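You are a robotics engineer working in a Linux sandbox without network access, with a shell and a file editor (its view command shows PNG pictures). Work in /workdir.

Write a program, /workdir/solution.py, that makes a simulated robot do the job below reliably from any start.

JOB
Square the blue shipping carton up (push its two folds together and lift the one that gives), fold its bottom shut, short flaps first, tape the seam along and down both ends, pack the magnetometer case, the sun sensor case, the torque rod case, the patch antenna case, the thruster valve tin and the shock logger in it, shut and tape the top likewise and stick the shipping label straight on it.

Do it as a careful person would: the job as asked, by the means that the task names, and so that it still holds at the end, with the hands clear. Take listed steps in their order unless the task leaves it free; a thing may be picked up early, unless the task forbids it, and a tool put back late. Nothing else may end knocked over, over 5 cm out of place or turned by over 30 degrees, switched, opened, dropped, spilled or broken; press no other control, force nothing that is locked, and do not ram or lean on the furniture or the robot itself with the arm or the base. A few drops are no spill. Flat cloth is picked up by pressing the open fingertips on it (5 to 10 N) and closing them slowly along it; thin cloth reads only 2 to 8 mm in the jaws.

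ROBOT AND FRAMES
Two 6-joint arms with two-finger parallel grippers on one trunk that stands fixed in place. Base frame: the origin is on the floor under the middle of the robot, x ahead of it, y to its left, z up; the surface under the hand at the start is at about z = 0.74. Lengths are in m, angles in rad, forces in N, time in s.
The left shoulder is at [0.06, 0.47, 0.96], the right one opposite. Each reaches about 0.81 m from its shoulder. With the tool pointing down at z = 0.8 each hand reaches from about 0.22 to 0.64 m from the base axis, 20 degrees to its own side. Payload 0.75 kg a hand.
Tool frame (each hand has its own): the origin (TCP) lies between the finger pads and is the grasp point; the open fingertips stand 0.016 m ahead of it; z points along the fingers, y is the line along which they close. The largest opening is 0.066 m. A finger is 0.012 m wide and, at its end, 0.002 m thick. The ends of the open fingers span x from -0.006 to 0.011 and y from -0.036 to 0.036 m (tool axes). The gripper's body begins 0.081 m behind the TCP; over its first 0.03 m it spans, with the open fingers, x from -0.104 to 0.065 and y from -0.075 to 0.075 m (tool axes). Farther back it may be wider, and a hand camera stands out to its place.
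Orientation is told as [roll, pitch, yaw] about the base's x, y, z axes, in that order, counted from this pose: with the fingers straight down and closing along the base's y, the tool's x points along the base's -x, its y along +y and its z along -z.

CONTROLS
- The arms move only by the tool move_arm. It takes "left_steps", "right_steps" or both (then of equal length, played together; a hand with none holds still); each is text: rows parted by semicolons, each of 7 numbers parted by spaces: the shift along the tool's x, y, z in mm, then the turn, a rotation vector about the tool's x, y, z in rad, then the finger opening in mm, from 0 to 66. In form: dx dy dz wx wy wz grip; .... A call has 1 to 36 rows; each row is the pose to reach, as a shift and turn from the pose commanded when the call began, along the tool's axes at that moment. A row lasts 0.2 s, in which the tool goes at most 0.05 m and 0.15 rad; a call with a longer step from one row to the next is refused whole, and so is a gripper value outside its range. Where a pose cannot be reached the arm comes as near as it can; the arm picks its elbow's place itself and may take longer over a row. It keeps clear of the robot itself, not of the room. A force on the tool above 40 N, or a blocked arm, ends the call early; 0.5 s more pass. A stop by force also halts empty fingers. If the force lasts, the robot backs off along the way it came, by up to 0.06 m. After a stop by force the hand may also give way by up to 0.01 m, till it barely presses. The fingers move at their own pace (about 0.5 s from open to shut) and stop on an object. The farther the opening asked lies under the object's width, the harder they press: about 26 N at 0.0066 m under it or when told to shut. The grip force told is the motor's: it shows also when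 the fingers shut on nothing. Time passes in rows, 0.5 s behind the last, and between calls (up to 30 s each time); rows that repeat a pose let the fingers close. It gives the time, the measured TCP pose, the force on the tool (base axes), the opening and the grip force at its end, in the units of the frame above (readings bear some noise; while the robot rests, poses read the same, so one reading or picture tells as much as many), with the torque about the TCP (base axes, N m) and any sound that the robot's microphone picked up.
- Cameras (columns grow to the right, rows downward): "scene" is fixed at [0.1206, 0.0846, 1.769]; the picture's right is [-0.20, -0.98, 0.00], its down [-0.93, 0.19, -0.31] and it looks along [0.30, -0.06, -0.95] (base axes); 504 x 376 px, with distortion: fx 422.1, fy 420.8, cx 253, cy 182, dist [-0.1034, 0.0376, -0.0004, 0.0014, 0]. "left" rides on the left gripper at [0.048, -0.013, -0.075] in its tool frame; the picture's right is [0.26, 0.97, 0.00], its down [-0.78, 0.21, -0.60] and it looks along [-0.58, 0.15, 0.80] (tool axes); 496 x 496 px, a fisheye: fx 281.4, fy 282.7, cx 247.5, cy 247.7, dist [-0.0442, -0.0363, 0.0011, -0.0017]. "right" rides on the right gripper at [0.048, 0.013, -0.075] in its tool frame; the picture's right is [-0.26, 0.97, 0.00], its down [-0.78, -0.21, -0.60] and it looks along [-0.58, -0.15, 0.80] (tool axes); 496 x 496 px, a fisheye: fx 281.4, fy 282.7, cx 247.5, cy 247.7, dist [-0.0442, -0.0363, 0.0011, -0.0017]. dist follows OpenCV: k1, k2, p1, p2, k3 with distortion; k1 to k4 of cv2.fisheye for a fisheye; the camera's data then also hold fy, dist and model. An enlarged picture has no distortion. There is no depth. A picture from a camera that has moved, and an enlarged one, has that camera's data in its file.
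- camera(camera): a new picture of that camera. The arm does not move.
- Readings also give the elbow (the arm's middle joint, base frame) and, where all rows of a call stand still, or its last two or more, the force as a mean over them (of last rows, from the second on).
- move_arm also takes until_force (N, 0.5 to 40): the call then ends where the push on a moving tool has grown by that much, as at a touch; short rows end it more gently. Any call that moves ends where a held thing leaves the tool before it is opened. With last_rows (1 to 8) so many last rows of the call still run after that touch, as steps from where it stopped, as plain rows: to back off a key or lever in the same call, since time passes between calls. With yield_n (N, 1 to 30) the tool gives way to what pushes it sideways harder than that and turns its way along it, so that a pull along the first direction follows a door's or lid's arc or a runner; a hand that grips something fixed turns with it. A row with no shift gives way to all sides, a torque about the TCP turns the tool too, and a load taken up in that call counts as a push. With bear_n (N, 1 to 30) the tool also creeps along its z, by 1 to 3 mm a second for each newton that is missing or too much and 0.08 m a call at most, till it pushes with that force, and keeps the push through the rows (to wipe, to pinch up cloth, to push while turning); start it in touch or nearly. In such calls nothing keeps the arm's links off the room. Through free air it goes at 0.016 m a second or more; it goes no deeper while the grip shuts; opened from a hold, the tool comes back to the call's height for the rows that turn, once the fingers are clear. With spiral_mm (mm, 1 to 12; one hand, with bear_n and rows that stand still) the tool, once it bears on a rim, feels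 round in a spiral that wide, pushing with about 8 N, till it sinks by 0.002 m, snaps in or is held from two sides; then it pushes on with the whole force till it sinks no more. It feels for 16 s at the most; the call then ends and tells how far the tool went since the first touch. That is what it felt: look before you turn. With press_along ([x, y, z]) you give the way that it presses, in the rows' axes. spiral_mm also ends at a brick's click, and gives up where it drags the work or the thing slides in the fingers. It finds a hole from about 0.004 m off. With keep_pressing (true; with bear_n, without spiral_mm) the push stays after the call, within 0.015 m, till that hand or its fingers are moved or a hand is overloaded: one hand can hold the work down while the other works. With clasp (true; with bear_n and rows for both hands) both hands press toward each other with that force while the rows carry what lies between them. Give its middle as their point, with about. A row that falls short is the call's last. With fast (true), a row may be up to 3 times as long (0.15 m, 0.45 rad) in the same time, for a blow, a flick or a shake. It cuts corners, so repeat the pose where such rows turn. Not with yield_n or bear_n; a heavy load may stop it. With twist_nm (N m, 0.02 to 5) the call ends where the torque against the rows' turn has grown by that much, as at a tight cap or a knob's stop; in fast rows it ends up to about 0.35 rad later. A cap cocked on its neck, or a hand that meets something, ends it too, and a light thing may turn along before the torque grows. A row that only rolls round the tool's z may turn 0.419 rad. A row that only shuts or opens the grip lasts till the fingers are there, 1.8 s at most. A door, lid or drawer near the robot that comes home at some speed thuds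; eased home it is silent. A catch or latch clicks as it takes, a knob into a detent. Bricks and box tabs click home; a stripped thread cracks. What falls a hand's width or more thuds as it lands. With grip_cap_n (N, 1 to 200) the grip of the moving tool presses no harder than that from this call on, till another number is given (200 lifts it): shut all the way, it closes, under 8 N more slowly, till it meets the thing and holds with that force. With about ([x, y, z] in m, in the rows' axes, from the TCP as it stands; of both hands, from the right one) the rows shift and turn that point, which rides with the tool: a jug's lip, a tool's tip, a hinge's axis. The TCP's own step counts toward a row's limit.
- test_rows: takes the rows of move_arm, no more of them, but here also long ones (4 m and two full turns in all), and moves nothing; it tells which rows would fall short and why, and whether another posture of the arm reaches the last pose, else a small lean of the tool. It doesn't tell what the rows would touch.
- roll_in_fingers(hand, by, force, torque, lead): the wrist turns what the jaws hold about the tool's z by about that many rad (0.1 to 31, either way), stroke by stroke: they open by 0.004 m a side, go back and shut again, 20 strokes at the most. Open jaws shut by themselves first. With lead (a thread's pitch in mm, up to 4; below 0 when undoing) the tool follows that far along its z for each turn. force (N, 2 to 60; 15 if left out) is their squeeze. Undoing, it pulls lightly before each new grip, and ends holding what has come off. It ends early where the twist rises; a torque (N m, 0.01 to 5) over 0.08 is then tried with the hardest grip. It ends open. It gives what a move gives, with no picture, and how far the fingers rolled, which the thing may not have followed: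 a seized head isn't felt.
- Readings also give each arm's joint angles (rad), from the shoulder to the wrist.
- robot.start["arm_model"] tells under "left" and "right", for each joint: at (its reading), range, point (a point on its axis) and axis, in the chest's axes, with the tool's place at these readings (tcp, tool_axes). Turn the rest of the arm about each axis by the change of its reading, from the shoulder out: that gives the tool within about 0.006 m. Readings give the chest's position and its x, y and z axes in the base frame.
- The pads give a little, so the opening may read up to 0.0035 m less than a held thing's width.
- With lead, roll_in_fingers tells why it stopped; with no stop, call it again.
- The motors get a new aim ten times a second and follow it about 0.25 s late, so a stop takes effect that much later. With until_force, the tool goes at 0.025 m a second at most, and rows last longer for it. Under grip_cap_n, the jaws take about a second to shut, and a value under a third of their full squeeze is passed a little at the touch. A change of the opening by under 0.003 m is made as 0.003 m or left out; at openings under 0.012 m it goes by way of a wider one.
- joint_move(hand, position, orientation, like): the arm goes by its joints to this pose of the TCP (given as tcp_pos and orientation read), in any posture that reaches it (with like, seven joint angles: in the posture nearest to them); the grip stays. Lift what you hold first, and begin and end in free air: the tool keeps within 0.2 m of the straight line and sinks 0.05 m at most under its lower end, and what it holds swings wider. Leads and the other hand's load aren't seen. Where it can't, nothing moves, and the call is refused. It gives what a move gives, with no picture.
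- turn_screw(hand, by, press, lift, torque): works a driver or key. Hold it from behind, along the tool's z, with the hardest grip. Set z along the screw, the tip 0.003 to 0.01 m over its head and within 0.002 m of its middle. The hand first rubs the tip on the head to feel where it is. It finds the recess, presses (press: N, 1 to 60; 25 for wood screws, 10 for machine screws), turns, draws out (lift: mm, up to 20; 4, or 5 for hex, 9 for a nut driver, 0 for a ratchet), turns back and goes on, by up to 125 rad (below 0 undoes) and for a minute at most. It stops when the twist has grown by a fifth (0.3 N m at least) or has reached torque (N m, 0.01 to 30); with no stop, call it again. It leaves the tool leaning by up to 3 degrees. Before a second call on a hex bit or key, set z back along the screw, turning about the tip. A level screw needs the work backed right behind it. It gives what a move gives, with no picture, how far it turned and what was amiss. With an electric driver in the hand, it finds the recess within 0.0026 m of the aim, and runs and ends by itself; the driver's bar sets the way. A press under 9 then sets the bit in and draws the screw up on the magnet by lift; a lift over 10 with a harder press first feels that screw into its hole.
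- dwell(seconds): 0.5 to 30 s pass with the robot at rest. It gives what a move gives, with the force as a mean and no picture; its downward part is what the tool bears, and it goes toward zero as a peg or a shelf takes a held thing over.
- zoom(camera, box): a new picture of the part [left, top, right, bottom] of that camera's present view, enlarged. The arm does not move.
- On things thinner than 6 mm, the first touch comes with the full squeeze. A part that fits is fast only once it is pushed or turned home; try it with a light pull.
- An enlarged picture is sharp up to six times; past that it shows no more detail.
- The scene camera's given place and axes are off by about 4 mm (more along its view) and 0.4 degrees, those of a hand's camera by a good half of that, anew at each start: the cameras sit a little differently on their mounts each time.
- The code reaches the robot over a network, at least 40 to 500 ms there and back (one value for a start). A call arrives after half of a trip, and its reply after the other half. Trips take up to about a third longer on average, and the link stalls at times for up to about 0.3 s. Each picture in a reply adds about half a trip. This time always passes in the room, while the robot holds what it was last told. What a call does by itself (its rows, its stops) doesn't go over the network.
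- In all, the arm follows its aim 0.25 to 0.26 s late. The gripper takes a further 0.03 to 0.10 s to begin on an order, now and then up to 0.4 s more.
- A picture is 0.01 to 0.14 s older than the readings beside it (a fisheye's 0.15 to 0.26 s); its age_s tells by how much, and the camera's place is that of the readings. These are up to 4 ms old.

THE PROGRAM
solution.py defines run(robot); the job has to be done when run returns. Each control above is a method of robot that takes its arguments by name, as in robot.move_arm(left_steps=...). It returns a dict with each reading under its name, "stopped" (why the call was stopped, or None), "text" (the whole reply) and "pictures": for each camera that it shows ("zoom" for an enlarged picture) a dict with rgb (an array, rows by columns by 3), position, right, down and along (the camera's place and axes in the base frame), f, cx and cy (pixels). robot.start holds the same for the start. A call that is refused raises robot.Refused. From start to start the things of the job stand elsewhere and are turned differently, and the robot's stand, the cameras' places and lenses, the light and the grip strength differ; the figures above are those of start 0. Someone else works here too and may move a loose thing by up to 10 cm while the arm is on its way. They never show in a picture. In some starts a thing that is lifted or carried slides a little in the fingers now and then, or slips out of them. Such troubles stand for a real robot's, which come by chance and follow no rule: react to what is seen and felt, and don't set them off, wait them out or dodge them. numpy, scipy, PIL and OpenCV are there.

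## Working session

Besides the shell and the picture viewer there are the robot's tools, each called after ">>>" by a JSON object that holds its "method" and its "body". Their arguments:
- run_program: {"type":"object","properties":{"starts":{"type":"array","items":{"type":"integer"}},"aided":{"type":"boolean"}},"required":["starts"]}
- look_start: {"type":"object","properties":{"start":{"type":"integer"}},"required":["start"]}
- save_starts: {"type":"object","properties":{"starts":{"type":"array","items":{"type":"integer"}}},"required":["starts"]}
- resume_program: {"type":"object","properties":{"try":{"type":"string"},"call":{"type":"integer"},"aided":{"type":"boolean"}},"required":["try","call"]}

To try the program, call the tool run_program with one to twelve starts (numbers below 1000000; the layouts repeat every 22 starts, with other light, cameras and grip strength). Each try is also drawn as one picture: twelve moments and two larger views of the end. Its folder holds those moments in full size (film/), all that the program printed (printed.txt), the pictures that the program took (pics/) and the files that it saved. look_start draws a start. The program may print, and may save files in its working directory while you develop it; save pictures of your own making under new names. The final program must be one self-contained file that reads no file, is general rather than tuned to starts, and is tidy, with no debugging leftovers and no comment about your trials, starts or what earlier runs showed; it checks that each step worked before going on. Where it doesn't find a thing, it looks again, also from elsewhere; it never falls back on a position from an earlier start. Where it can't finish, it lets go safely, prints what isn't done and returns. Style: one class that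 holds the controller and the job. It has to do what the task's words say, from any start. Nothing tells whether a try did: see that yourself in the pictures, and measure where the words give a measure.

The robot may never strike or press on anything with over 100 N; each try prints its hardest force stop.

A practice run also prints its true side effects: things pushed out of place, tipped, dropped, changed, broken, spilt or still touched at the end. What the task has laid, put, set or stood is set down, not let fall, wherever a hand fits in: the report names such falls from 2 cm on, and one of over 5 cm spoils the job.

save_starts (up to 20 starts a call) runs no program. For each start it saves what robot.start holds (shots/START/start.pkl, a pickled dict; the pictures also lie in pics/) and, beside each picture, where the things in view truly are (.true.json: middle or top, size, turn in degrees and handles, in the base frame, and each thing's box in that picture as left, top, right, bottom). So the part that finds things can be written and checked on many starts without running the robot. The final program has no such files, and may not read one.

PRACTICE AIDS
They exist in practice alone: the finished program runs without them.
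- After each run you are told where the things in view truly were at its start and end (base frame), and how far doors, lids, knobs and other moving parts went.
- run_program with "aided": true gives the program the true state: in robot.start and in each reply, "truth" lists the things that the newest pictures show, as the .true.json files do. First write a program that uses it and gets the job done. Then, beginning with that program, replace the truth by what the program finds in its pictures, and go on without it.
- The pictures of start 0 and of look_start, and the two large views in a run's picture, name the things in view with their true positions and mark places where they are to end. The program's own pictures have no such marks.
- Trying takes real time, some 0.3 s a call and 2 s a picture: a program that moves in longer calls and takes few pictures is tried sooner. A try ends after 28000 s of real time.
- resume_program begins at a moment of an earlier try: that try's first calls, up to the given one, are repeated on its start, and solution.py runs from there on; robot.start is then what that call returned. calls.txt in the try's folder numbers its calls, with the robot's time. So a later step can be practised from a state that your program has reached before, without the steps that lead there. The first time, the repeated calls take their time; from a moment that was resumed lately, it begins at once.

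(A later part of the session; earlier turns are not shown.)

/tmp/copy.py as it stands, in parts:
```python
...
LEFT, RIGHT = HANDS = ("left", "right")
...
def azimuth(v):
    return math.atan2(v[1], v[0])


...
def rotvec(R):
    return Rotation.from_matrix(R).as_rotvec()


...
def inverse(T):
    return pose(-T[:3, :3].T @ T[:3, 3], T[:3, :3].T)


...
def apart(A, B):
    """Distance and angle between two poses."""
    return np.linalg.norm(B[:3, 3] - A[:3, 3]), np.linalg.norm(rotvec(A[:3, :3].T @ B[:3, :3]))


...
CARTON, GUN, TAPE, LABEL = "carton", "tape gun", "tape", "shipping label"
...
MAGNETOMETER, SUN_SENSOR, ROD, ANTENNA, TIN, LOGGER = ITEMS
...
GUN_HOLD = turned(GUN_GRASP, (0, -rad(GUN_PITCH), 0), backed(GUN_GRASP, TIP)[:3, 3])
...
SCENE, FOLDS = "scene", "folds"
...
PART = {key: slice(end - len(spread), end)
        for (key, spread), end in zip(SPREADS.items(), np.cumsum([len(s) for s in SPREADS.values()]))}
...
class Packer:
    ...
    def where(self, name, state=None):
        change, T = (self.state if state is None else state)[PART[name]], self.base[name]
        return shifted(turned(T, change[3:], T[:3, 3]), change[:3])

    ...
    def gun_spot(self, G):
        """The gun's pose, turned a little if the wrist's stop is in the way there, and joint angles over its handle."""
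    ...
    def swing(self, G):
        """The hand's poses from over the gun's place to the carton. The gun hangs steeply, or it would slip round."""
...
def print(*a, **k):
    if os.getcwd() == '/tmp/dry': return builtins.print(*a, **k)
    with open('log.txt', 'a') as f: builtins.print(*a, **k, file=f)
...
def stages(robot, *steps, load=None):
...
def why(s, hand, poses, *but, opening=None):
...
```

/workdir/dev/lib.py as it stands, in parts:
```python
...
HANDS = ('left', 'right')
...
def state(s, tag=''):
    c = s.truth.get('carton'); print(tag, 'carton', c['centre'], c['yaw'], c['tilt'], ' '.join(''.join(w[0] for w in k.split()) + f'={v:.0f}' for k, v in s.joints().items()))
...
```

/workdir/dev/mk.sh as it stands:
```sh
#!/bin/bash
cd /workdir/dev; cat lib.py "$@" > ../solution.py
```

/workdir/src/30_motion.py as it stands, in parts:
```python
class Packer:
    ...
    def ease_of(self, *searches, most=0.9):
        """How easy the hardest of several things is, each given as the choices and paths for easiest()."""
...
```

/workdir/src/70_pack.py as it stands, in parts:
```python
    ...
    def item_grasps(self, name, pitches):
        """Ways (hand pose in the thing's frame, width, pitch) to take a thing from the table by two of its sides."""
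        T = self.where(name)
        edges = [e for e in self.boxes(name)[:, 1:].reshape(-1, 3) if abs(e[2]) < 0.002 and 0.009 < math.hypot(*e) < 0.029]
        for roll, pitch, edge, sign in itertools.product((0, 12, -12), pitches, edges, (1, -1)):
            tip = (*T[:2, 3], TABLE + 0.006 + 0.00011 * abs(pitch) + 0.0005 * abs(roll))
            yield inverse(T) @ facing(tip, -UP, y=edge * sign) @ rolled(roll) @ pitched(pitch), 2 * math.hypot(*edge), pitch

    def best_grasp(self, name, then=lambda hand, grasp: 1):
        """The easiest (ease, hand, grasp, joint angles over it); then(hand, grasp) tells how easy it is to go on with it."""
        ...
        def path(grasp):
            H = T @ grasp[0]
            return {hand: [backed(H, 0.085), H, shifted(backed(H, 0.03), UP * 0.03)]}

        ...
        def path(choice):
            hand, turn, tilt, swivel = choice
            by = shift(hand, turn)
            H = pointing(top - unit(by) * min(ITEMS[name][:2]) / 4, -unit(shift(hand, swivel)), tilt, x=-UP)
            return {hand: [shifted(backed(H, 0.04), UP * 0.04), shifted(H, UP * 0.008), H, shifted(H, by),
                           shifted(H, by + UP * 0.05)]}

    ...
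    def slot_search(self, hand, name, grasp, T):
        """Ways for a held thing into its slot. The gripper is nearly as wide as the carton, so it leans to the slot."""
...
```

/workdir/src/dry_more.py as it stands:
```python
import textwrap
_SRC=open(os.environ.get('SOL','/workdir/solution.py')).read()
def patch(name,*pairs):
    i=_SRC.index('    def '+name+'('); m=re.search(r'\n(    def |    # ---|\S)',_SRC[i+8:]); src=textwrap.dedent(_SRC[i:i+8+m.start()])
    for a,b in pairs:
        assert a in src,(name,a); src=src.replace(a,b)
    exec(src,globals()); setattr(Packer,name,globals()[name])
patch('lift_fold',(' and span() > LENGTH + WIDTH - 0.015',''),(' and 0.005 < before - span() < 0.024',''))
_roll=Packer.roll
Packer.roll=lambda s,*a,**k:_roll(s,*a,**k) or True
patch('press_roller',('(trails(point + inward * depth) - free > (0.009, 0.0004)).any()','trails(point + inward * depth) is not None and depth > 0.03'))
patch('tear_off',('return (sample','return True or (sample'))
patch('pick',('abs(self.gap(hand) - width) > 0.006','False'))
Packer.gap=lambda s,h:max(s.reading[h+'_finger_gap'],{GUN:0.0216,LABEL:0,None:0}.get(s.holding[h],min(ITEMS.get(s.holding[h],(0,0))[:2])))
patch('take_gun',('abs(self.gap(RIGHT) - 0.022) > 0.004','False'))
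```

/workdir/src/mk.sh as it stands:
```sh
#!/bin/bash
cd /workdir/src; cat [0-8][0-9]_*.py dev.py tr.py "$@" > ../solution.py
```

>>> {"method": "run_program", "body": {"starts": [0,3,6,7,9,11,13,14], "aided": true}}

```text
start 0: the program ran to its end; ended at 1342 s after 523 calls; force stops 0; side effects: ship gun is still touched; picture: runs/100_start0/film.png
truly, at the start (base frame, m): blue shipping carton middle [0.391, -0.018, 0.742], turned -96.0 degrees; magnetometer case middle [0.532, 0.235, 0.754], turned -41.0 degrees; blue shipping carton inside top [0.346, -0.013, 0.828], turned -96.0 degrees; sun sensor case middle [0.585, 0.082, 0.753], turned 87.0 degrees; torque rod case middle [0.401, 0.359, 0.754], turned -23.0 degrees; patch antenna case middle [0.442, 0.157, 0.751], turned 100.0 degrees; thruster valve tin middle [0.304, 0.316, 0.756], turned 8.0 degrees; shock logger middle [0.334, 0.212, 0.75], turned 44.0 degrees; shipping label middle [0.658, -0.363, 0.815], turned -92.0 degrees; blue shipping carton left wall middle [0.394, 0.017, 0.749], turned to 2.0 degrees (shut 90.0, open 0.0); blue shipping carton left top flap middle [0.484, 0.008, 0.749], turned to 0.0 degrees (shut 90.0, open 0.0); blue shipping carton left bottom flap middle [0.305, 0.026, 0.749], turned to 0.0 degrees (shut 90.0, open 0.0); blue shipping carton back bottom flap middle [0.28, -0.177, 0.752], turned to 0.0 degrees (shut 90.0, open 0.0); blue shipping carton front bottom flap middle [0.297, -0.008, 0.742], turned to 0.0 degrees (shut 90.0, open 0.0); blue shipping carton back wall middle [0.374, -0.187, 0.752], turned to 178.0 degrees (shut 90.0, open 0.0); blue shipping carton front top flap middle [0.484, -0.027, 0.742], turned to 0.0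 degrees (shut 90.0, open 0.0)
truly, at the end (base frame, m): blue shipping carton middle [0.463, -0.072, 0.792], turned -26.0 degrees; magnetometer case middle [0.507, -0.15, 0.761], turned 150.0 degrees; blue shipping carton inside top [0.425, -0.15, 0.748], turned -26.0 degrees; torque rod case middle [0.467, -0.211, 0.761], turned 161.0 degrees; patch antenna case middle [0.372, -0.081, 0.758], turned 68.0 degrees; thruster valve tin middle [0.397, -0.177, 0.761], turned 68.0 degrees; shock logger middle [0.339, -0.144, 0.757], turned -30.0 degrees; shipping label middle [0.658, -0.363, 0.815], turned -92.0 degrees; red tape gun middle [0.474, -0.397, 0.988], turned 27.0 degrees; blue shipping carton back top flap middle [0.4, -0.196, 0.869], turned to 53.4 degrees (shut 90.0, open 0.0); blue shipping carton right top flap middle [0.495, -0.183, 0.84], turned to 88.3 degrees (shut 90.0, open 0.0); blue shipping carton back wall middle [0.385, -0.227, 0.792], turned to 89.0 degrees (shut 90.0, open 0.0); blue shipping carton right wall middle [0.534, -0.202, 0.792], turned to 91.0 degrees (shut 90.0, open 0.0); label feeder middle [0.684, -0.363, 0.777], turned -92.0 degrees; blue shipping carton front top flap middle [0.448, -0.103, 0.869], turned to 52.8 degrees (shut 90.0, open 0.0); blue shipping carton right bottom flap middle [0.495, -0.183, 0.745], turned to 89.7 degrees (shut 90.0, open 0.0)
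truly, parts that move: blue shipping carton left wall turns from 90 (shut) to 0 (open) degrees: 2 at the start, 2 to 92.1 on the way, 91 at the end; blue shipping carton left top flap turns from 90 (shut) to 0 (open) degrees: 0 at the start, 0 to 143.6 on the way, 88.3 at the end; blue shipping carton left bottom flap turns from 90 (shut) to 0 (open) degrees: 0 at the start, 0 to 150.3 on the way, 89.7 at the end; blue shipping carton back bottom flap turns from 90 (shut) to 0 (open) degrees: 0 at the start, -1.3 to 90.3 on the way, 90 at the end; blue shipping carton front bottom flap turns from 90 (shut) to 0 (open) degrees: 0 at the start, -0.1 to 90.3 on the way, 90 at the end; blue shipping carton back wall turns from 90 (shut) to 0 (open) degrees: 178 at the start, 45 to 178 on the way, 89 at the end; blue shipping carton front top flap turns from 90 (shut) to 0 (open) degrees: 0 at the start, -0.9 to 90.2 on the way, 52.8 at the end; blue shipping carton back top flap turns from 90 (shut) to 0 (open) degrees: 0 at the start, -1.3 to 90.3 on the way, 53.4 at the end
NOT DONE shut and tape the top

start 3: the program ran to its end; ended at 891 s after 342 calls; force stops 0; side effects: ship gun is still touched; picture: runs/100_start3/film.png
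truly, at the start (base frame, m): magnetometer case middle [0.64, 0.16, 0.754], turned -96.0 degrees; blue shipping carton inside top [0.425, 0.005, 0.828], turned -90.0 degrees; sun sensor case middle [0.371, 0.182, 0.753], turned 133.0 degrees; torque rod case middle [0.575, 0.305, 0.754], turned 88.0 degrees; patch antenna case middle [0.5, 0.313, 0.751], turned -145.0 degrees; thruster valve tin middle [0.651, 0.271, 0.756], turned 103.0 degrees; shock logger middle [0.383, 0.393, 0.75], turned -32.0 degrees; shipping label middle [0.735, -0.4, 0.815], turned -90.0 degrees; blue shipping carton back bottom flap middle [0.376, -0.165, 0.752], turned to 0.0 degrees (shut 90.0, open 0.0); blue shipping carton front bottom flap middle [0.376, 0.005, 0.742], turned to 0.0 degrees (shut 90.0, open 0.0); blue shipping carton left bottom flap middle [0.38, 0.04, 0.749], turned to 0.0 degrees (shut 90.0, open 0.0); blue shipping carton back wall middle [0.47, -0.165, 0.752], turned to 178.0 degrees (shut 90.0, open 0.0); blue shipping carton left wall middle [0.47, 0.04, 0.749], turned to 2.0 degrees (shut 90.0, open 0.0); blue shipping carton left top flap middle [0.56, 0.04, 0.749], turned to 0.0 degrees (shut 90.0, open 0.0); blue shipping carton back top flap middle [0.564, -0.165, 0.752], turned to 0.0 degrees (shut 90.0, open 0.0); blue shipping carton front top flap middle [0.564, 0.005, 0.742], turned to 0.0 degrees (shut 90.0, open 0.0)
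truly, at the end (base frame, m): blue shipping carton middle [0.329, -0.222, 0.876], turned -45.0 degrees; magnetometer case middle [0.564, 0.2, 0.754], turned -97.0 degrees; blue shipping carton inside top [0.39, -0.16, 0.921], turned -45.0 degrees; sun sensor case middle [0.378, 0.246, 0.753], turned 146.0 degrees; torque rod case middle [0.575, 0.305, 0.754], turned 88.0 degrees; patch antenna case middle [0.5, 0.313, 0.751], turned -145.0 degrees; thruster valve tin middle [0.651, 0.271, 0.756], turned 103.0 degrees; shock logger middle [0.383, 0.393, 0.75], turned -32.0 degrees; shipping label middle [0.735, -0.4, 0.815], turned -90.0 degrees; red tape gun middle [0.557, -0.328, 1.101], turned 133.0 degrees; blue shipping carton right bottom flap middle [0.443, -0.214, 0.921], turned to 92.9 degrees (shut 90.0, open 0.0); blue shipping carton right wall middle [0.475, -0.243, 0.876], turned to 92.0 degrees (shut 90.0, open 0.0); blue shipping carton front bottom flap middle [0.36, -0.191, 0.927], turned to 90.2 degrees (shut 90.0, open 0.0); blue shipping carton back bottom flap middle [0.417, -0.125, 0.927], turned to 90.3 degrees (shut 90.0, open 0.0); blue shipping carton back wall middle [0.447, -0.094, 0.876], turned to 88.0 degrees (shut 90.0, open 0.0); blue shipping carton left bottom flap middle [0.333, -0.102, 0.922], turned to 92.0 degrees (shut 90.0, open 0.0)
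truly, parts that move: blue shipping carton back bottom flap turns from 90 (shut) to 0 (open) degrees: 0 at the start, -0.1 to 90.3 on the way, 90.3 at the end; blue shipping carton front bottom flap turns from 90 (shut) to 0 (open) degrees: 0 at the start, -0.2 to 90.4 on the way, 90.2 at the end; blue shipping carton left bottom flap turns from 90 (shut) to 0 (open) degrees: 0 at the start, 0 to 151.3 on the way, 92 at the end; blue shipping carton back wall turns from 90 (shut) to 0 (open) degrees: 178 at the start, 45 to 178 on the way, 88 at the end; blue shipping carton left wall turns from 90 (shut) to 0 (open) degrees: 2 at the start, 2 to 123.3 on the way, 92 at the end; blue shipping carton left top flap turns from 90 (shut) to 0 (open) degrees: 0 at the start, 0 to 0 on the way, -0 at the end; blue shipping carton back top flap turns from 90 (shut) to 0 (open) degrees: 0 at the start, 0 to 2.2 on the way, 2.2 at the end; blue shipping carton front top flap turns from 90 (shut) to 0 (open) degrees: 0 at the start, 0 to 4.5 on the way, 0.7 at the end
NOT DONE put the tape gun down

start 6: the program ran to its end; ended at 1299 s after 530 calls; force stops 0; side effects: none; picture: runs/100_start6/film.png
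truly, at the start (base frame, m): blue shipping carton middle [0.423, 0.058, 0.742], turned -85.0 degrees; magnetometer case middle [0.492, 0.458, 0.754], turned 11.0 degrees; blue shipping carton inside top [0.379, 0.054, 0.828], turned -85.0 degrees; sun sensor case middle [0.303, 0.261, 0.753], turned 77.0 degrees; torque rod case middle [0.519, 0.311, 0.754], turned -170.0 degrees; patch antenna case middle [0.646, 0.377, 0.751], turned 22.0 degrees; thruster valve tin middle [0.382, 0.253, 0.756], turned -108.0 degrees; shock logger middle [0.355, 0.379, 0.75], turned -54.0 degrees; shipping label middle [0.76, -0.315, 0.815], turned -128.0 degrees; blue shipping carton front bottom flap middle [0.33, 0.05, 0.742], turned to 0.0 degrees (shut 90.0, open 0.0); blue shipping carton left bottom flap middle [0.33, 0.085, 0.749], turned to 0.0 degrees (shut 90.0, open 0.0); blue shipping carton back bottom flap middle [0.344, -0.119, 0.752], turned to 0.0 degrees (shut 90.0, open 0.0); blue shipping carton left wall middle [0.42, 0.093, 0.749], turned to 2.0 degrees (shut 90.0, open 0.0); blue shipping carton back wall middle [0.438, -0.111, 0.752], turned to 178.0 degrees (shut 90.0, open 0.0); blue shipping carton left top flap middle [0.51, 0.101, 0.749], turned to 0.0 degrees (shut 90.0, open 0.0); blue shipping carton front top flap middle [0.517, 0.066, 0.742], turned to 0.0 degrees (shut 90.0, open 0.0)
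truly, at the end (base frame, m): blue shipping carton middle [0.506, 0.004, 0.792], turned -81.0 degrees; magnetometer case middle [0.466, -0.075, 0.761], turned -84.0 degrees; blue shipping carton inside top [0.42, -0.01, 0.748], turned -81.0 degrees; sun sensor case middle [0.463, -0.002, 0.757], turned -83.0 degrees; torque rod case middle [0.401, -0.078, 0.761], turned 105.0 degrees; patch antenna case middle [0.443, 0.072, 0.758], turned 102.0 degrees; thruster valve tin middle [0.385, 0.001, 0.76], turned -94.0 degrees; shock logger middle [0.37, 0.379, 0.75], turned 163.0 degrees; shipping label middle [0.76, -0.315, 0.815], turned -128.0 degrees
truly, parts that move: blue shipping carton front bottom flap turns from 90 (shut) to 0 (open) degrees: 0 at the start, -1 to 90.3 on the way, 90.1 at the end; blue shipping carton left bottom flap turns from 90 (shut) to 0 (open) degrees: 0 at the start, 0 to 151.3 on the way, 89.8 at the end; blue shipping carton back bottom flap turns from 90 (shut) to 0 (open) degrees: 0 at the start, -0.8 to 90.3 on the way, 89.9 at the end; blue shipping carton left wall turns from 90 (shut) to 0 (open) degrees: 2 at the start, 2 to 92.1 on the way, 92 at the end; blue shipping carton back wall turns from 90 (shut) to 0 (open) degrees: 178 at the start, 45 to 178 on the way, 88 at the end; blue shipping carton left top flap turns from 90 (shut) to 0 (open) degrees: 0 at the start, 0 to 0.1 on the way, 0.1 at the end; blue shipping carton front top flap turns from 90 (shut) to 0 (open) degrees: 0 at the start, -1.3 to 4 on the way, -1.2 at the end; blue shipping carton back top flap turns from 90 (shut) to 0 (open) degrees: 0 at the start, -1.8 to 1.9 on the way, 1 at the end
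NOT DONE pack the shock logger

start 7: the program ran to its end; ended at 193 s after 87 calls; force stops 0; side effects: none; picture: runs/100_start7/film.png
truly, at the start (base frame, m): blue shipping carton middle [0.379, 0.074, 0.742], turned -55.0 degrees; magnetometer case middle [0.307, 0.268, 0.754], turned -166.0 degrees; blue shipping carton inside top [0.342, 0.049, 0.828], turned -55.0 degrees; sun sensor case middle [0.552, 0.356, 0.753], turned 92.0 degrees; torque rod case middle [0.553, 0.223, 0.754], turned 79.0 degrees; patch antenna case middle [0.644, 0.179, 0.751], turned -129.0 degrees; thruster valve tin middle [0.355, 0.476, 0.756], turned 112.0 degrees; shock logger middle [0.286, 0.362, 0.75], turned 60.0 degrees; shipping label middle [0.67, -0.311, 0.815], turned -101.0 degrees; blue shipping carton front bottom flap middle [0.301, 0.02, 0.742], turned to 0.0 degrees (shut 90.0, open 0.0); blue shipping carton left bottom flap middle [0.285, 0.052, 0.749], turned to 0.0 degrees (shut 90.0, open 0.0); blue shipping carton back bottom flap middle [0.398, -0.119, 0.752], turned to 0.0 degrees (shut 90.0, open 0.0); blue shipping carton left wall middle [0.359, 0.103, 0.749], turned to 2.0 degrees (shut 90.0, open 0.0); blue shipping carton back wall middle [0.475, -0.066, 0.752], turned to 178.0 degrees (shut 90.0, open 0.0); blue shipping carton left top flap middle [0.432, 0.154, 0.749], turned to 0.0 degrees (shut 90.0, open 0.0); blue shipping carton front top flap middle [0.456, 0.127, 0.742], turned to 0.0 degrees (shut 90.0, open 0.0)
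truly, at the end (base frame, m): blue shipping carton middle [0.454, -0.032, 0.742], turned -56.0 degrees; magnetometer case middle [0.307, 0.268, 0.754], turned -166.0 degrees; blue shipping carton inside top [0.417, -0.056, 0.828], turned -56.0 degrees; sun sensor case middle [0.552, 0.356, 0.753], turned 92.0 degrees; torque rod case middle [0.553, 0.223, 0.754], turned 79.0 degrees; patch antenna case middle [0.644, 0.179, 0.751], turned -129.0 degrees; thruster valve tin middle [0.355, 0.476, 0.756], turned 112.0 degrees; shock logger middle [0.286, 0.362, 0.75], turned 60.0 degrees; shipping label middle [0.67, -0.311, 0.815], turned -101.0 degrees
truly, parts that move: blue shipping carton front bottom flap turns from 90 (shut) to 0 (open) degrees: 0 at the start, 0 to 0.9 on the way, 0.8 at the end; blue shipping carton left bottom flap turns from 90 (shut) to 0 (open) degrees: 0 at the start, 0 to 0 on the way, 0 at the end; blue shipping carton back bottom flap turns from 90 (shut) to 0 (open) degrees: 0 at the start, 0 to 0 on the way, 0 at the end; blue shipping carton left wall turns from 90 (shut) to 0 (open) degrees: 2 at the start, 2 to 92.1 on the way, 91.5 at the end; blue shipping carton back wall turns from 90 (shut) to 0 (open) degrees: 178 at the start, 45 to 178 on the way, 90.6 at the end; blue shipping carton left top flap turns from 90 (shut) to 0 (open) degrees: 0 at the start, 0 to 0 on the way, 0 at the end; blue shipping carton front top flap turns from 90 (shut) to 0 (open) degrees: 0 at the start, 0 to 0 on the way, 0 at the end; blue shipping carton back top flap turns from 90 (shut) to 0 (open) degrees: 0 at the start, 0 to 0.1 on the way, 0.1 at the end
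NOT DONE stand it bottom up

start 9: the program ran to its end; ended at 1162 s after 455 calls; force stops 1, the hardest at 43 N; side effects: none; picture: runs/100_start9/film.png
truly, at the start (base frame, m): blue shipping carton middle [0.349, -0.078, 0.742], turned -73.0 degrees; magnetometer case middle [0.572, -0.044, 0.754], turned -29.0 degrees; blue shipping carton inside top [0.306, -0.091, 0.828], turned -73.0 degrees; sun sensor case middle [0.438, 0.152, 0.753], turned 23.0 degrees; torque rod case middle [0.387, 0.322, 0.754], turned -88.0 degrees; patch antenna case middle [0.525, 0.33, 0.751], turned 83.0 degrees; thruster valve tin middle [0.591, 0.186, 0.756], turned 72.0 degrees; shock logger middle [0.433, 0.23, 0.75], turned 7.0 degrees; shipping label middle [0.687, -0.4, 0.815], turned -109.0 degrees; blue shipping carton left bottom flap middle [0.252, -0.07, 0.749], turned to 0.0 degrees (shut 90.0, open 0.0); blue shipping carton front bottom flap middle [0.259, -0.105, 0.742], turned to 0.0 degrees (shut 90.0, open 0.0); blue shipping carton left wall middle [0.338, -0.044, 0.749], turned to 2.0 degrees (shut 90.0, open 0.0); blue shipping carton left top flap middle [0.425, -0.019, 0.749], turned to 0.0 degrees (shut 90.0, open 0.0); blue shipping carton back bottom flap middle [0.307, -0.268, 0.752], turned to 0.0 degrees (shut 90.0, open 0.0); blue shipping carton front top flap middle [0.438, -0.051, 0.742], turned to 0.0 degrees (shut 90.0, open 0.0); blue shipping carton back wall middle [0.397, -0.241, 0.752], turned to 178.0 degrees (shut 90.0, open 0.0)
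truly, at the end (base frame, m): blue shipping carton middle [0.471, 0.036, 0.792], turned -92.0 degrees; magnetometer case middle [0.417, -0.032, 0.761], turned 82.0 degrees; blue shipping carton inside top [0.384, 0.039, 0.748], turned -92.0 degrees; sun sensor case middle [0.421, 0.048, 0.758], turned 87.0 degrees; torque rod case middle [0.347, -0.014, 0.761], turned -88.0 degrees; patch antenna case middle [0.425, 0.117, 0.758], turned -89.0 degrees; thruster valve tin middle [0.348, 0.063, 0.762], turned -56.0 degrees; shock logger middle [0.481, 0.214, 0.75], turned 4.0 degrees; shipping label middle [0.687, -0.4, 0.815], turned -109.0 degrees
truly, parts that move: blue shipping carton left bottom flap turns from 90 (shut) to 0 (open) degrees: 0 at the start, 0 to 149.7 on the way, 89.7 at the end; blue shipping carton front bottom flap turns from 90 (shut) to 0 (open) degrees: 0 at the start, -0.5 to 90.3 on the way, 90 at the end; blue shipping carton left wall turns from 90 (shut) to 0 (open) degrees: 2 at the start, 2 to 117.7 on the way, 91.9 at the end; blue shipping carton left top flap turns from 90 (shut) to 0 (open) degrees: 0 at the start, 0 to 0 on the way, -0 at the end; blue shipping carton back bottom flap turns from 90 (shut) to 0 (open) degrees: 0 at the start, -0.2 to 90.3 on the way, 90 at the end; blue shipping carton front top flap turns from 90 (shut) to 0 (open) degrees: 0 at the start, -1.5 to 5.7 on the way, -1.5 at the end; blue shipping carton back wall turns from 90 (shut) to 0 (open) degrees: 178 at the start, 45 to 178 on the way, 88.1 at the end; blue shipping carton back top flap turns from 90 (shut) to 0 (open) degrees: 0 at the start, -1.5 to 1.2 on the way, -0.2 at the end
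NOT DONE pack the shock logger

start 11: the program ran to its end; ended at 554 s after 224 calls; force stops 0; side effects: ship gun is still touched; picture: runs/100_start11/film.png
truly, at the start (base frame, m): blue shipping carton middle [0.359, 0.024, 0.742], turned -90.0 degrees; magnetometer case middle [0.535, 0.258, 0.754], turned 8.0 degrees; blue shipping carton inside top [0.315, 0.024, 0.828], turned -90.0 degrees; sun sensor case middle [0.304, 0.269, 0.753], turned 49.0 degrees; torque rod case middle [0.592, 0.075, 0.754], turned -15.0 degrees; patch antenna case middle [0.317, 0.369, 0.751], turned -156.0 degrees; thruster valve tin middle [0.58, 0.157, 0.756], turned 120.0 degrees; shock logger middle [0.412, 0.257, 0.75], turned 60.0 degrees; shipping label middle [0.75, -0.35, 0.815], turned -60.0 degrees; blue shipping carton back bottom flap middle [0.265, -0.146, 0.752], turned to 0.0 degrees (shut 90.0, open 0.0); blue shipping carton front bottom flap middle [0.265, 0.024, 0.742], turned to 0.0 degrees (shut 90.0, open 0.0); blue shipping carton left bottom flap middle [0.269, 0.059, 0.749], turned to 0.0 degrees (shut 90.0, open 0.0); blue shipping carton back wall middle [0.359, -0.146, 0.752], turned to 178.0 degrees (shut 90.0, open 0.0); blue shipping carton left wall middle [0.359, 0.059, 0.749], turned to 2.0 degrees (shut 90.0, open 0.0); blue shipping carton left top flap middle [0.449, 0.059, 0.749], turned to 0.0 degrees (shut 90.0, open 0.0); blue shipping carton back top flap middle [0.453, -0.146, 0.752], turned to 0.0 degrees (shut 90.0, open 0.0)
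truly, at the end (base frame, m): blue shipping carton middle [0.28, -0.158, 0.876], turned -32.0 degrees; magnetometer case middle [0.535, 0.258, 0.754], turned 8.0 degrees; blue shipping carton inside top [0.326, -0.085, 0.921], turned -32.0 degrees; sun sensor case middle [0.304, 0.269, 0.753], turned 49.0 degrees; torque rod case middle [0.568, 0.377, 0.754], turned 1.0 degrees; patch antenna case middle [0.317, 0.369, 0.751], turned -156.0 degrees; thruster valve tin middle [0.58, 0.157, 0.756], turned 120.0 degrees; shock logger middle [0.412, 0.257, 0.75], turned 60.0 degrees; shipping label middle [0.75, -0.35, 0.815], turned -60.0 degrees; red tape gun middle [0.526, -0.211, 1.097], turned 141.0 degrees; blue shipping carton right bottom flap middle [0.389, -0.127, 0.923], turned to 90.1 degrees (shut 90.0, open 0.0); blue shipping carton right wall middle [0.426, -0.148, 0.876], turned to 92.1 degrees (shut 90.0, open 0.0); blue shipping carton front bottom flap middle [0.303, -0.122, 0.927], turned to 90.2 degrees (shut 90.0, open 0.0); blue shipping carton back bottom flap middle [0.344, -0.045, 0.927], turned to 90.3 degrees (shut 90.0, open 0.0); blue shipping carton back wall middle [0.367, -0.008, 0.876], turned to 87.9 degrees (shut 90.0, open 0.0); blue shipping carton left bottom flap middle [0.258, -0.04, 0.923], turned to 90.2 degrees (shut 90.0, open 0.0)
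truly, parts that move: blue shipping carton back bottom flap turns from 90 (shut) to 0 (open) degrees: 0 at the start, -0.1 to 90.3 on the way, 90.3 at the end; blue shipping carton front bottom flap turns from 90 (shut) to 0 (open) degrees: 0 at the start, -0.2 to 90.3 on the way, 90.2 at the end; blue shipping carton left bottom flap turns from 90 (shut) to 0 (open) degrees: 0 at the start, 0 to 150 on the way, 90.2 at the end; blue shipping carton back wall turns from 90 (shut) to 0 (open) degrees: 178 at the start, 45 to 178 on the way, 87.9 at the end; blue shipping carton left wall turns from 90 (shut) to 0 (open) degrees: 2 at the start, 2 to 92.1 on the way, 92.1 at the end; blue shipping carton left top flap turns from 90 (shut) to 0 (open) degrees: 0 at the start, 0 to 0 on the way, -0 at the end; blue shipping carton back top flap turns from 90 (shut) to 0 (open) degrees: 0 at the start, -0.1 to 2.3 on the way, 2.1 at the end; blue shipping carton front top flap turns from 90 (shut) to 0 (open) degrees: 0 at the start, 0 to 3.4 on the way, 0.7 at the end
NOT DONE put the tape gun down

start 13: the program ran to its end; ended at 1445 s after 527 calls; force stops 1, the hardest at 47 N; side effects: none; picture: runs/100_start13/film.png
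truly, at the start (base frame, m): blue shipping carton middle [0.42, -0.145, 0.742], turned -90.0 degrees; magnetometer case middle [0.44, 0.094, 0.754], turned -1.0 degrees; blue shipping carton inside top [0.375, -0.145, 0.828], turned -90.0 degrees; sun sensor case middle [0.282, 0.02, 0.753], turned 94.0 degrees; torque rod case middle [0.677, -0.176, 0.754], turned 80.0 degrees; patch antenna case middle [0.598, -0.082, 0.751], turned 155.0 degrees; thruster valve tin middle [0.552, 0.23, 0.756], turned 157.0 degrees; shock logger middle [0.469, 0.225, 0.75], turned 51.0 degrees; shipping label middle [0.685, -0.55, 0.815], turned -90.0 degrees; blue shipping carton back wall middle [0.42, -0.315, 0.752], turned to 178.0 degrees (shut 90.0, open 0.0); blue shipping carton back bottom flap middle [0.326, -0.315, 0.752], turned to 0.0 degrees (shut 90.0, open 0.0); blue shipping carton back top flap middle [0.514, -0.315, 0.752], turned to 0.0 degrees (shut 90.0, open 0.0); blue shipping carton front bottom flap middle [0.326, -0.145, 0.742], turned to 0.0 degrees (shut 90.0, open 0.0); blue shipping carton left wall middle [0.42, -0.11, 0.749], turned to 2.0 degrees (shut 90.0, open 0.0); blue shipping carton left bottom flap middle [0.33, -0.11, 0.749], turned to 0.0 degrees (shut 90.0, open 0.0); blue shipping carton front top flap middle [0.514, -0.145, 0.742], turned to 0.0 degrees (shut 90.0, open 0.0)
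truly, at the end (base frame, m): blue shipping carton middle [0.472, -0.012, 0.792], turned -78.0 degrees; magnetometer case middle [0.439, -0.091, 0.761], turned -83.0 degrees; blue shipping carton inside top [0.387, -0.03, 0.748], turned -78.0 degrees; sun sensor case middle [0.423, -0.015, 0.758], turned -80.0 degrees; torque rod case middle [0.365, -0.097, 0.761], turned 107.0 degrees; patch antenna case middle [0.414, 0.063, 0.758], turned -167.0 degrees; thruster valve tin middle [0.352, -0.023, 0.76], turned 140.0 degrees; shock logger middle [0.477, 0.25, 0.75], turned -28.0 degrees; shipping label middle [0.685, -0.55, 0.815], turned -90.0 degrees; red tape gun middle [0.429, -0.568, 0.769], turned 5.0 degrees
truly, parts that move: blue shipping carton back wall turns from 90 (shut) to 0 (open) degrees: 178 at the start, 45 to 178 on the way, 88.1 at the end; blue shipping carton back bottom flap turns from 90 (shut) to 0 (open) degrees: 0 at the start, -0.7 to 90.3 on the way, 89.9 at the end; blue shipping carton back top flap turns from 90 (shut) to 0 (open) degrees: 0 at the start, -2.1 to 1.9 on the way, -1 at the end; blue shipping carton front bottom flap turns from 90 (shut) to 0 (open) degrees: 0 at the start, 0 to 90.3 on the way, 90 at the end; blue shipping carton left wall turns from 90 (shut) to 0 (open) degrees: 2 at the start, 2 to 92.1 on the way, 91.9 at the end; blue shipping carton left bottom flap turns from 90 (shut) to 0 (open) degrees: 0 at the start, 0 to 148.9 on the way, 89.7 at the end; blue shipping carton front top flap turns from 90 (shut) to 0 (open) degrees: 0 at the start, -1.3 to 4.6 on the way, -1 at the end; blue shipping carton left top flap turns from 90 (shut) to 0 (open) degrees: 0 at the start, 0 to 0 on the way, -0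 at the end
NOT DONE pack the shock logger

start 14: the program ran to its end; ended at 1470 s after 528 calls; force stops 1, the hardest at 40 N; side effects: none; picture: runs/100_start14/film.png
truly, at the start (base frame, m): blue shipping carton middle [0.348, 0.043, 0.742], turned -75.0 degrees; magnetometer case middle [0.558, 0.056, 0.754], turned -70.0 degrees; blue shipping carton inside top [0.305, 0.032, 0.828], turned -75.0 degrees; sun sensor case middle [0.383, 0.255, 0.753], turned -149.0 degrees; torque rod case middle [0.477, 0.344, 0.754], turned 107.0 degrees; patch antenna case middle [0.612, 0.172, 0.751], turned -87.0 degrees; thruster valve tin middle [0.632, 0.355, 0.756], turned 150.0 degrees; shock logger middle [0.367, 0.363, 0.75], turned -15.0 degrees; shipping label middle [0.734, -0.352, 0.815], turned -64.0 degrees; blue shipping carton back bottom flap middle [0.301, -0.145, 0.752], turned to 0.0 degrees (shut 90.0, open 0.0); blue shipping carton front bottom flap middle [0.257, 0.019, 0.742], turned to 0.0 degrees (shut 90.0, open 0.0); blue shipping carton back wall middle [0.391, -0.121, 0.752], turned to 178.0 degrees (shut 90.0, open 0.0); blue shipping carton left bottom flap middle [0.252, 0.054, 0.749], turned to 0.0 degrees (shut 90.0, open 0.0); blue shipping carton left top flap middle [0.426, 0.1, 0.749], turned to 0.0 degrees (shut 90.0, open 0.0); blue shipping carton left wall middle [0.339, 0.077, 0.749], turned to 2.0 degrees (shut 90.0, open 0.0); blue shipping carton back top flap middle [0.482, -0.097, 0.752], turned to 0.0 degrees (shut 90.0, open 0.0)
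truly, at the end (base frame, m): blue shipping carton middle [0.391, -0.005, 0.792], turned -31.0 degrees; magnetometer case middle [0.432, -0.088, 0.761], turned -30.0 degrees; blue shipping carton inside top [0.346, -0.079, 0.748], turned -31.0 degrees; sun sensor case middle [0.361, -0.045, 0.758], turned 148.0 degrees; torque rod case middle [0.373, -0.14, 0.761], turned 148.0 degrees; patch antenna case middle [0.302, -0.006, 0.758], turned 148.0 degrees; thruster valve tin middle [0.311, -0.097, 0.761], turned 24.0 degrees; shock logger middle [0.261, -0.067, 0.757], turned -35.0 degrees; shipping label middle [0.327, -0.111, 0.845], turned 59.0 degrees
truly, parts that move: blue shipping carton back bottom flap turns from 90 (shut) to 0 (open) degrees: 0 at the start, 0 to 90.3 on the way, 90 at the end; blue shipping carton front bottom flap turns from 90 (shut) to 0 (open) degrees: 0 at the start, 0 to 90.3 on the way, 90 at the end; blue shipping carton back wall turns from 90 (shut) to 0 (open) degrees: 178 at the start, 45 to 178 on the way, 88.9 at the end; blue shipping carton left bottom flap turns from 90 (shut) to 0 (open) degrees: 0 at the start, -0.1 to 149.3 on the way, 89.7 at the end; blue shipping carton left top flap turns from 90 (shut) to 0 (open) degrees: 0 at the start, 0 to 143.6 on the way, 89.9 at the end; blue shipping carton left wall turns from 90 (shut) to 0 (open) degrees: 2 at the start, 2 to 93.5 on the way, 91.1 at the end; blue shipping carton back top flap turns from 90 (shut) to 0 (open) degrees: 0 at the start, -1.7 to 90.3 on the way, 89.9 at the end; blue shipping carton front top flap turns from 90 (shut) to 0 (open) degrees: 0 at the start, -0.1 to 90.3 on the way, 90.2 at the end
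```

```bash
cd /workdir/runs; cat > /workdir/dev/sum.sh <<'E'
#!/bin/bash
# sum.sh RUN: mishaps, stops and thuds of each start
for d in /workdir/runs/$1_start*; do echo "--- $(basename $d) $(tail -1 $d/log.txt | cut -c1-22) $(grep -c . $d/calls.txt)"; awk '/^== [0-9]/{st=$2} /Mishap|STOP|SHORT|thud|NOT DONE|Error/{sub(/\| l .*/,""); print "  " st ": " substr($0,1,170)}' $d/log.txt; done
E
chmod +x /workdir/dev/sum.sh; /workdir/dev/sum.sh 100
```

```text
--- 100_start0 [523] t=1342 end | l [ 523
  8: Mishap: something is in the way of the magnetometer case.
  9: Mishap: the sun sensor case isn't between the fingers.
  13: [411] t=1050 STOP stopped in row 6 (left hand): the held thing left the tool; the commanded pose is now the measured o 
  13: Mishap: the shock logger slipped out of the left hand.
  14: [484] t=1241 STOP stopped in row 16 (right hand): the held thing left the tool; the commanded pose is now the measured 
  14: Mishap: the tape gun slipped out of the right hand.
  14: Mishap: there is no room to swing the tape gun.
  14: Mishap: there is no room to swing the tape gun.
  14: Mishap: there is no room to swing the tape gun.
  14: NOT DONE shut and tape the top
  14: Mishap: there is no room to swing the tape gun.
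  14: Mishap: there is no room to swing the tape gun.
  14: Mishap: there is no room to swing the tape gun.
  14: Mishap: there is no room to swing the tape gun.
--- 100_start11 [224] t=554 end | l [0 224
  6: Mishap: there is no room to swing the tape gun.
  6: Mishap: there is no room to swing the tape gun.
  6: Mishap: there is no room to swing the tape gun.
  6: Mishap: there is no room to swing the tape gun.
  6: NOT DONE put the tape gun down
  6: KeyError: 'tape gun'
--- 100_start13 [527] t=1444 end | l [ 527
  5:       <169 thud>
  8: Mishap: something is in the way of the magnetometer case.
  8: Mishap: something is in the way of the magnetometer case.
  8: Mishap: something is in the way of the magnetometer case.
  10: [429] t=1212 STOP stopped in row 21 (right hand): the force on the tool passed its limit at 47 N (the readings are fro 
  13: Mishap: there is no room to take the shock logger.
  13: Mishap: there is no room to take the shock logger.
  13: Mishap: there is no room to take the shock logger.
  13: Mishap: there is no room to take the shock logger.
  13: NOT DONE pack the shock logger
--- 100_start14 [528] t=1470 end | l [ 528
  10: [327] t=910 STOP stopped in row 24 (left hand): the force on the tool passed its limit at 40 N (the readings are from 
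--- 100_start3 [342] t=891 end | l [0 342
  2: [57] t=106 STOP stopped in row 7 (left hand): the held thing left the tool; the commanded pose is now the measured o 
  2: Mishap: the sun sensor case slipped out of the left hand.
  5: Mishap: the short flaps don't stay shut.
  6: Mishap: there is no room to swing the tape gun.
  6: Mishap: there is no room to swing the tape gun.
  6: Mishap: there is no room to swing the tape gun.
  6: Mishap: there is no room to swing the tape gun.
  6: NOT DONE put the tape gun down
  6: KeyError: 'tape gun'
--- 100_start6 [530] t=1299 end | l [ 530
  8: [352] t=924 STOP stopped in row 7 (left hand): the held thing left the tool; the commanded pose is now the measured o 
  8: Mishap: the magnetometer case slipped out of the left hand.
  8: Mishap: something is in the way of the magnetometer case.
  8: Mishap: something is in the way of the magnetometer case.
  13: Mishap: there is no room to take the shock logger.
  13: Mishap: there is no room to take the shock logger.
  13: Mishap: there is no room to take the shock logger.
  13: Mishap: there is no room to take the shock logger.
  13: NOT DONE pack the shock logger
--- 100_start7 [87] t=187 end | l [0. 87
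  4: Mishap: there is no way to move the carton.
  4: Mishap: there is no way to move the carton.
  4: Mishap: there is no way to move the carton.
  4: Mishap: there is no way to move the carton.
  4: NOT DONE stand it bottom up
--- 100_start9 [455] t=1160 end | l [ 455
  3: Mishap: there is no clear way for the left hand.
  7: SHORT 316 ["left hand out of reach, approached as far as the arm can: row 21 (row 21: the arm can't take that pose from this posture; short by 0.007 m and 0.035 rad)"]
  7: Mishap: the left hand was stopped on its way.
  10: [379] t=1008 STOP stopped in row 24 (left hand): the force on the tool passed its limit at 43 N (the readings are from 
  11: Mishap: something is in the way of the patch antenna case.
  11: [398] t=1054 STOP stopped in row 1 (left hand): the held thing left the tool; the commanded pose is now the measured o 
  11: Mishap: the patch antenna case slipped out of the left hand.
  13: Mishap: there is no room to take the shock logger.
  13: Mishap: the shock logger isn't between the fingers.
  13: Mishap: there is no room to take the shock logger.
  13: Mishap: there is no room to take the shock logger.
  13: NOT DONE pack the shock logger
```

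```bash
cd /workdir/src; cat > z.py <<'E'
def run(robot):
    def go(s):
        T = s.where(CARTON); print('carton', T[:3, 3], math.degrees(azimuth(T[:3, 0])), s.where(LOGGER)[:3, 3], s.state[PART[FOLDS]])
        for hand in HANDS:
            for pitch in (0, 12, -24):
                g = next(s.item_grasps(LOGGER, [pitch])); ch, path, w = s.slot_search(hand, LOGGER, g, T); ch = list(ch)
                print(hand, pitch, len(ch), s.ease_of(s.slot_search(hand, LOGGER, g, T)))
                if hand == LEFT and pitch == 0:
                    for c in ch[:6]: print(c, why(s, hand, path(c)[hand], CARTON, opening=w))
        print(s.best_grasp(LOGGER)[0], s.holding, [len(s.held[h]) for h in HANDS], s.fixtures.keys())
    stages(robot, go, load='s12')
E
./mk.sh z.py; ./dry.py 6 | cut -c1-260; cat > z.py <<'E'
def run(robot):
    def go(s):
        print(s.where(CARTON)[:3, 3], apart(s.holds[GUN], GUN_HOLD), np.degrees(rotvec((inverse(GUN_HOLD) @ s.holds[GUN])[:3, :3])))
        s.swing(s.gun_spot(s.gun_place)[0])
    stages(robot, go, load='s5')
E
./mk.sh z.py; for i in 3 11; do WHYS=1 WHY=16 ./dry.py $i | grep -v "^  File\|^    [~a-z]" | cut -c1-260 | head -12; done
```

```text
from /workdir/runs/100_start6/s12.pkl
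== go
carton [ 0.424 -0.013  0.792] 101.20008199703611 [0.354 0.372 0.75 ] [ 1.507  0.023  0.    -0.006  0.01 ]
left 0 6 0
(-1, 18, 0) 
(-1, 18, 15) 
(-1, 18, 30) {'room': (0.35), 'reach': (0.014), 'bend': (1.63), 'gap': ((0.067), 'platfo', 0), 'lost': 2} || {'room': (0.2), 'reach': (0.031), 'bend': (1.63), 'gap': ((0.067), 'platfo', 0), 'lost': 1}
(-1, 24, 0) 
(-1, 24, 15) 
(-1, 24, 30) {'room': (0.36), 'reach': (0.011), 'bend': (1.84), 'gap': ((0.067), 'platfo', 0), 'lost': 1} || {'room': 9, 'reach': 9, 'bend': 9, 'gap': (9, ''), 'lost': 0}
left 12 9 0
left -24 3 0
right 0 6 0
right 12 9 0.2487580758275258
right -24 3 0.3723924671651894
0.7 {'left': None, 'right': None} [0, 0] dict_keys(['platform', 'table', 'feeder', 'board'])
dry end 6 0.5
from /workdir/runs/100_start3/s5.pkl
== go
[ 0.391 -0.154  0.876] (np.float64(0.012141130873287794), np.float64(0.1499517982436019)) [ 0.82  -8.507 -0.879]
   why [[0.38, -0.47, 1.01], 72, 1] right {'room': (0.15), 'reach': (0.022), 'bend': (2.05), 'gap': ((0.02), 'table', 0), 'lost': 1} || {'room': 9, 'reach': 9, 'bend': 9, 'gap': (9, ''), 'lost': 0}
   why [[0.38, -0.47, 1.01], 62, 1] right {'room': (0.15), 'reach': (0.022), 'bend': (2.05), 'gap': ((0.02), 'table', 0), 'lost': 1} || {'room': 9, 'reach': 9, 'bend': 9, 'gap': (9, ''), 'lost': 0}
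   why [[0.33, -0.5, 1.01], 72, 1] right {'room': (0.15), 'reach': (0.022), 'bend': (2.05), 'gap': ((0.02), 'table', 0), 'lost': 1} || {'room': 9, 'reach': 9, 'bend': 9, 'gap': (9, ''), 'lost': 0}
   why [[0.33, -0.5, 1.01], 62, 1] right {'room': (0.15), 'reach': (0.022), 'bend': (2.05), 'gap': ((0.02), 'table', 0), 'lost': 1} || {'room': 9, 'reach': 9, 'bend': 9, 'gap': (9, ''), 'lost': 0}
   why [[0.4, -0.56, 1.01], 72, 1] right {'room': (0.15), 'reach': (0.022), 'bend': (2.05), 'gap': ((0.02), 'table', 0), 'lost': 1} || {'room': 9, 'reach': 9, 'bend': 9, 'gap': (9, ''), 'lost': 0}
   why [[0.4, -0.56, 1.01], 62, 1] right {'room': (0.15), 'reach': (0.022), 'bend': (2.05), 'gap': ((0.02), 'table', 0), 'lost': 1} || {'room': 9, 'reach': 9, 'bend': 9, 'gap': (9, ''), 'lost': 0}
   why [[0.36, -0.45, 1.1], 72, 1] right {'room': (0.15), 'reach': (0.022), 'bend': (2.05), 'gap': ((0.02), 'table', 0), 'lost': 1} || {'room': 9, 'reach': 9, 'bend': 9, 'gap': (9, ''), 'lost': 0}
   why [[0.36, -0.45, 1.1], 62, 1] right {'room': (0.15), 'reach': (0.022), 'bend': (2.05), 'gap': ((0.02), 'table', 0), 'lost': 1} || {'room': 9, 'reach': 9, 'bend': 9, 'gap': (9, ''), 'lost': 0}
Traceback (most recent call last):
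from /workdir/runs/100_start11/s5.pkl
== go
[ 0.324 -0.083  0.876] (np.float64(0.012357850926990155), np.float64(0.14106180513598449)) [ 0.022 -8.05  -0.718]
   why [[0.38, -0.47, 1.01], 72, 1] right {'room': (0.14), 'reach': (0.019), 'bend': (2.06), 'gap': ((0.02), 'table', 0), 'lost': 1} || {'room': 9, 'reach': 9, 'bend': 9, 'gap': (9, ''), 'lost': 0}
   why [[0.38, -0.47, 1.01], 62, 1] right {'room': (0.14), 'reach': (0.019), 'bend': (2.06), 'gap': ((0.02), 'table', 0), 'lost': 1} || {'room': 9, 'reach': 9, 'bend': 9, 'gap': (9, ''), 'lost': 0}
   why [[0.33, -0.5, 1.01], 72, 1] right {'room': (0.14), 'reach': (0.019), 'bend': (2.06), 'gap': ((0.02), 'table', 0), 'lost': 1} || {'room': 9, 'reach': 9, 'bend': 9, 'gap': (9, ''), 'lost': 0}
   why [[0.33, -0.5, 1.01], 62, 1] right {'room': (0.14), 'reach': (0.019), 'bend': (2.06), 'gap': ((0.02), 'table', 0), 'lost': 1} || {'room': 9, 'reach': 9, 'bend': 9, 'gap': (9, ''), 'lost': 0}
   why [[0.4, -0.56, 1.01], 72, 1] right {'room': (0.14), 'reach': (0.019), 'bend': (2.06), 'gap': ((0.02), 'table', 0), 'lost': 1} || {'room': 9, 'reach': 9, 'bend': 9, 'gap': (9, ''), 'lost': 0}
   why [[0.4, -0.56, 1.01], 62, 1] right {'room': (0.14), 'reach': (0.019), 'bend': (2.06), 'gap': ((0.02), 'table', 0), 'lost': 1} || {'room': 9, 'reach': 9, 'bend': 9, 'gap': (9, ''), 'lost': 0}
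   why [[0.36, -0.45, 1.1], 72, 1] right {'room': (0.14), 'reach': (0.019), 'bend': (2.06), 'gap': ((0.02), 'table', 0), 'lost': 1} || {'room': 9, 'reach': 9, 'bend': 9, 'gap': (9, ''), 'lost': 0}
   why [[0.36, -0.45, 1.1], 62, 1] right {'room': (0.14), 'reach': (0.019), 'bend': (2.06), 'gap': ((0.02), 'table', 0), 'lost': 1} || {'room': 9, 'reach': 9, 'bend': 9, 'gap': (9, ''), 'lost': 0}
Traceback (most recent call last):
```

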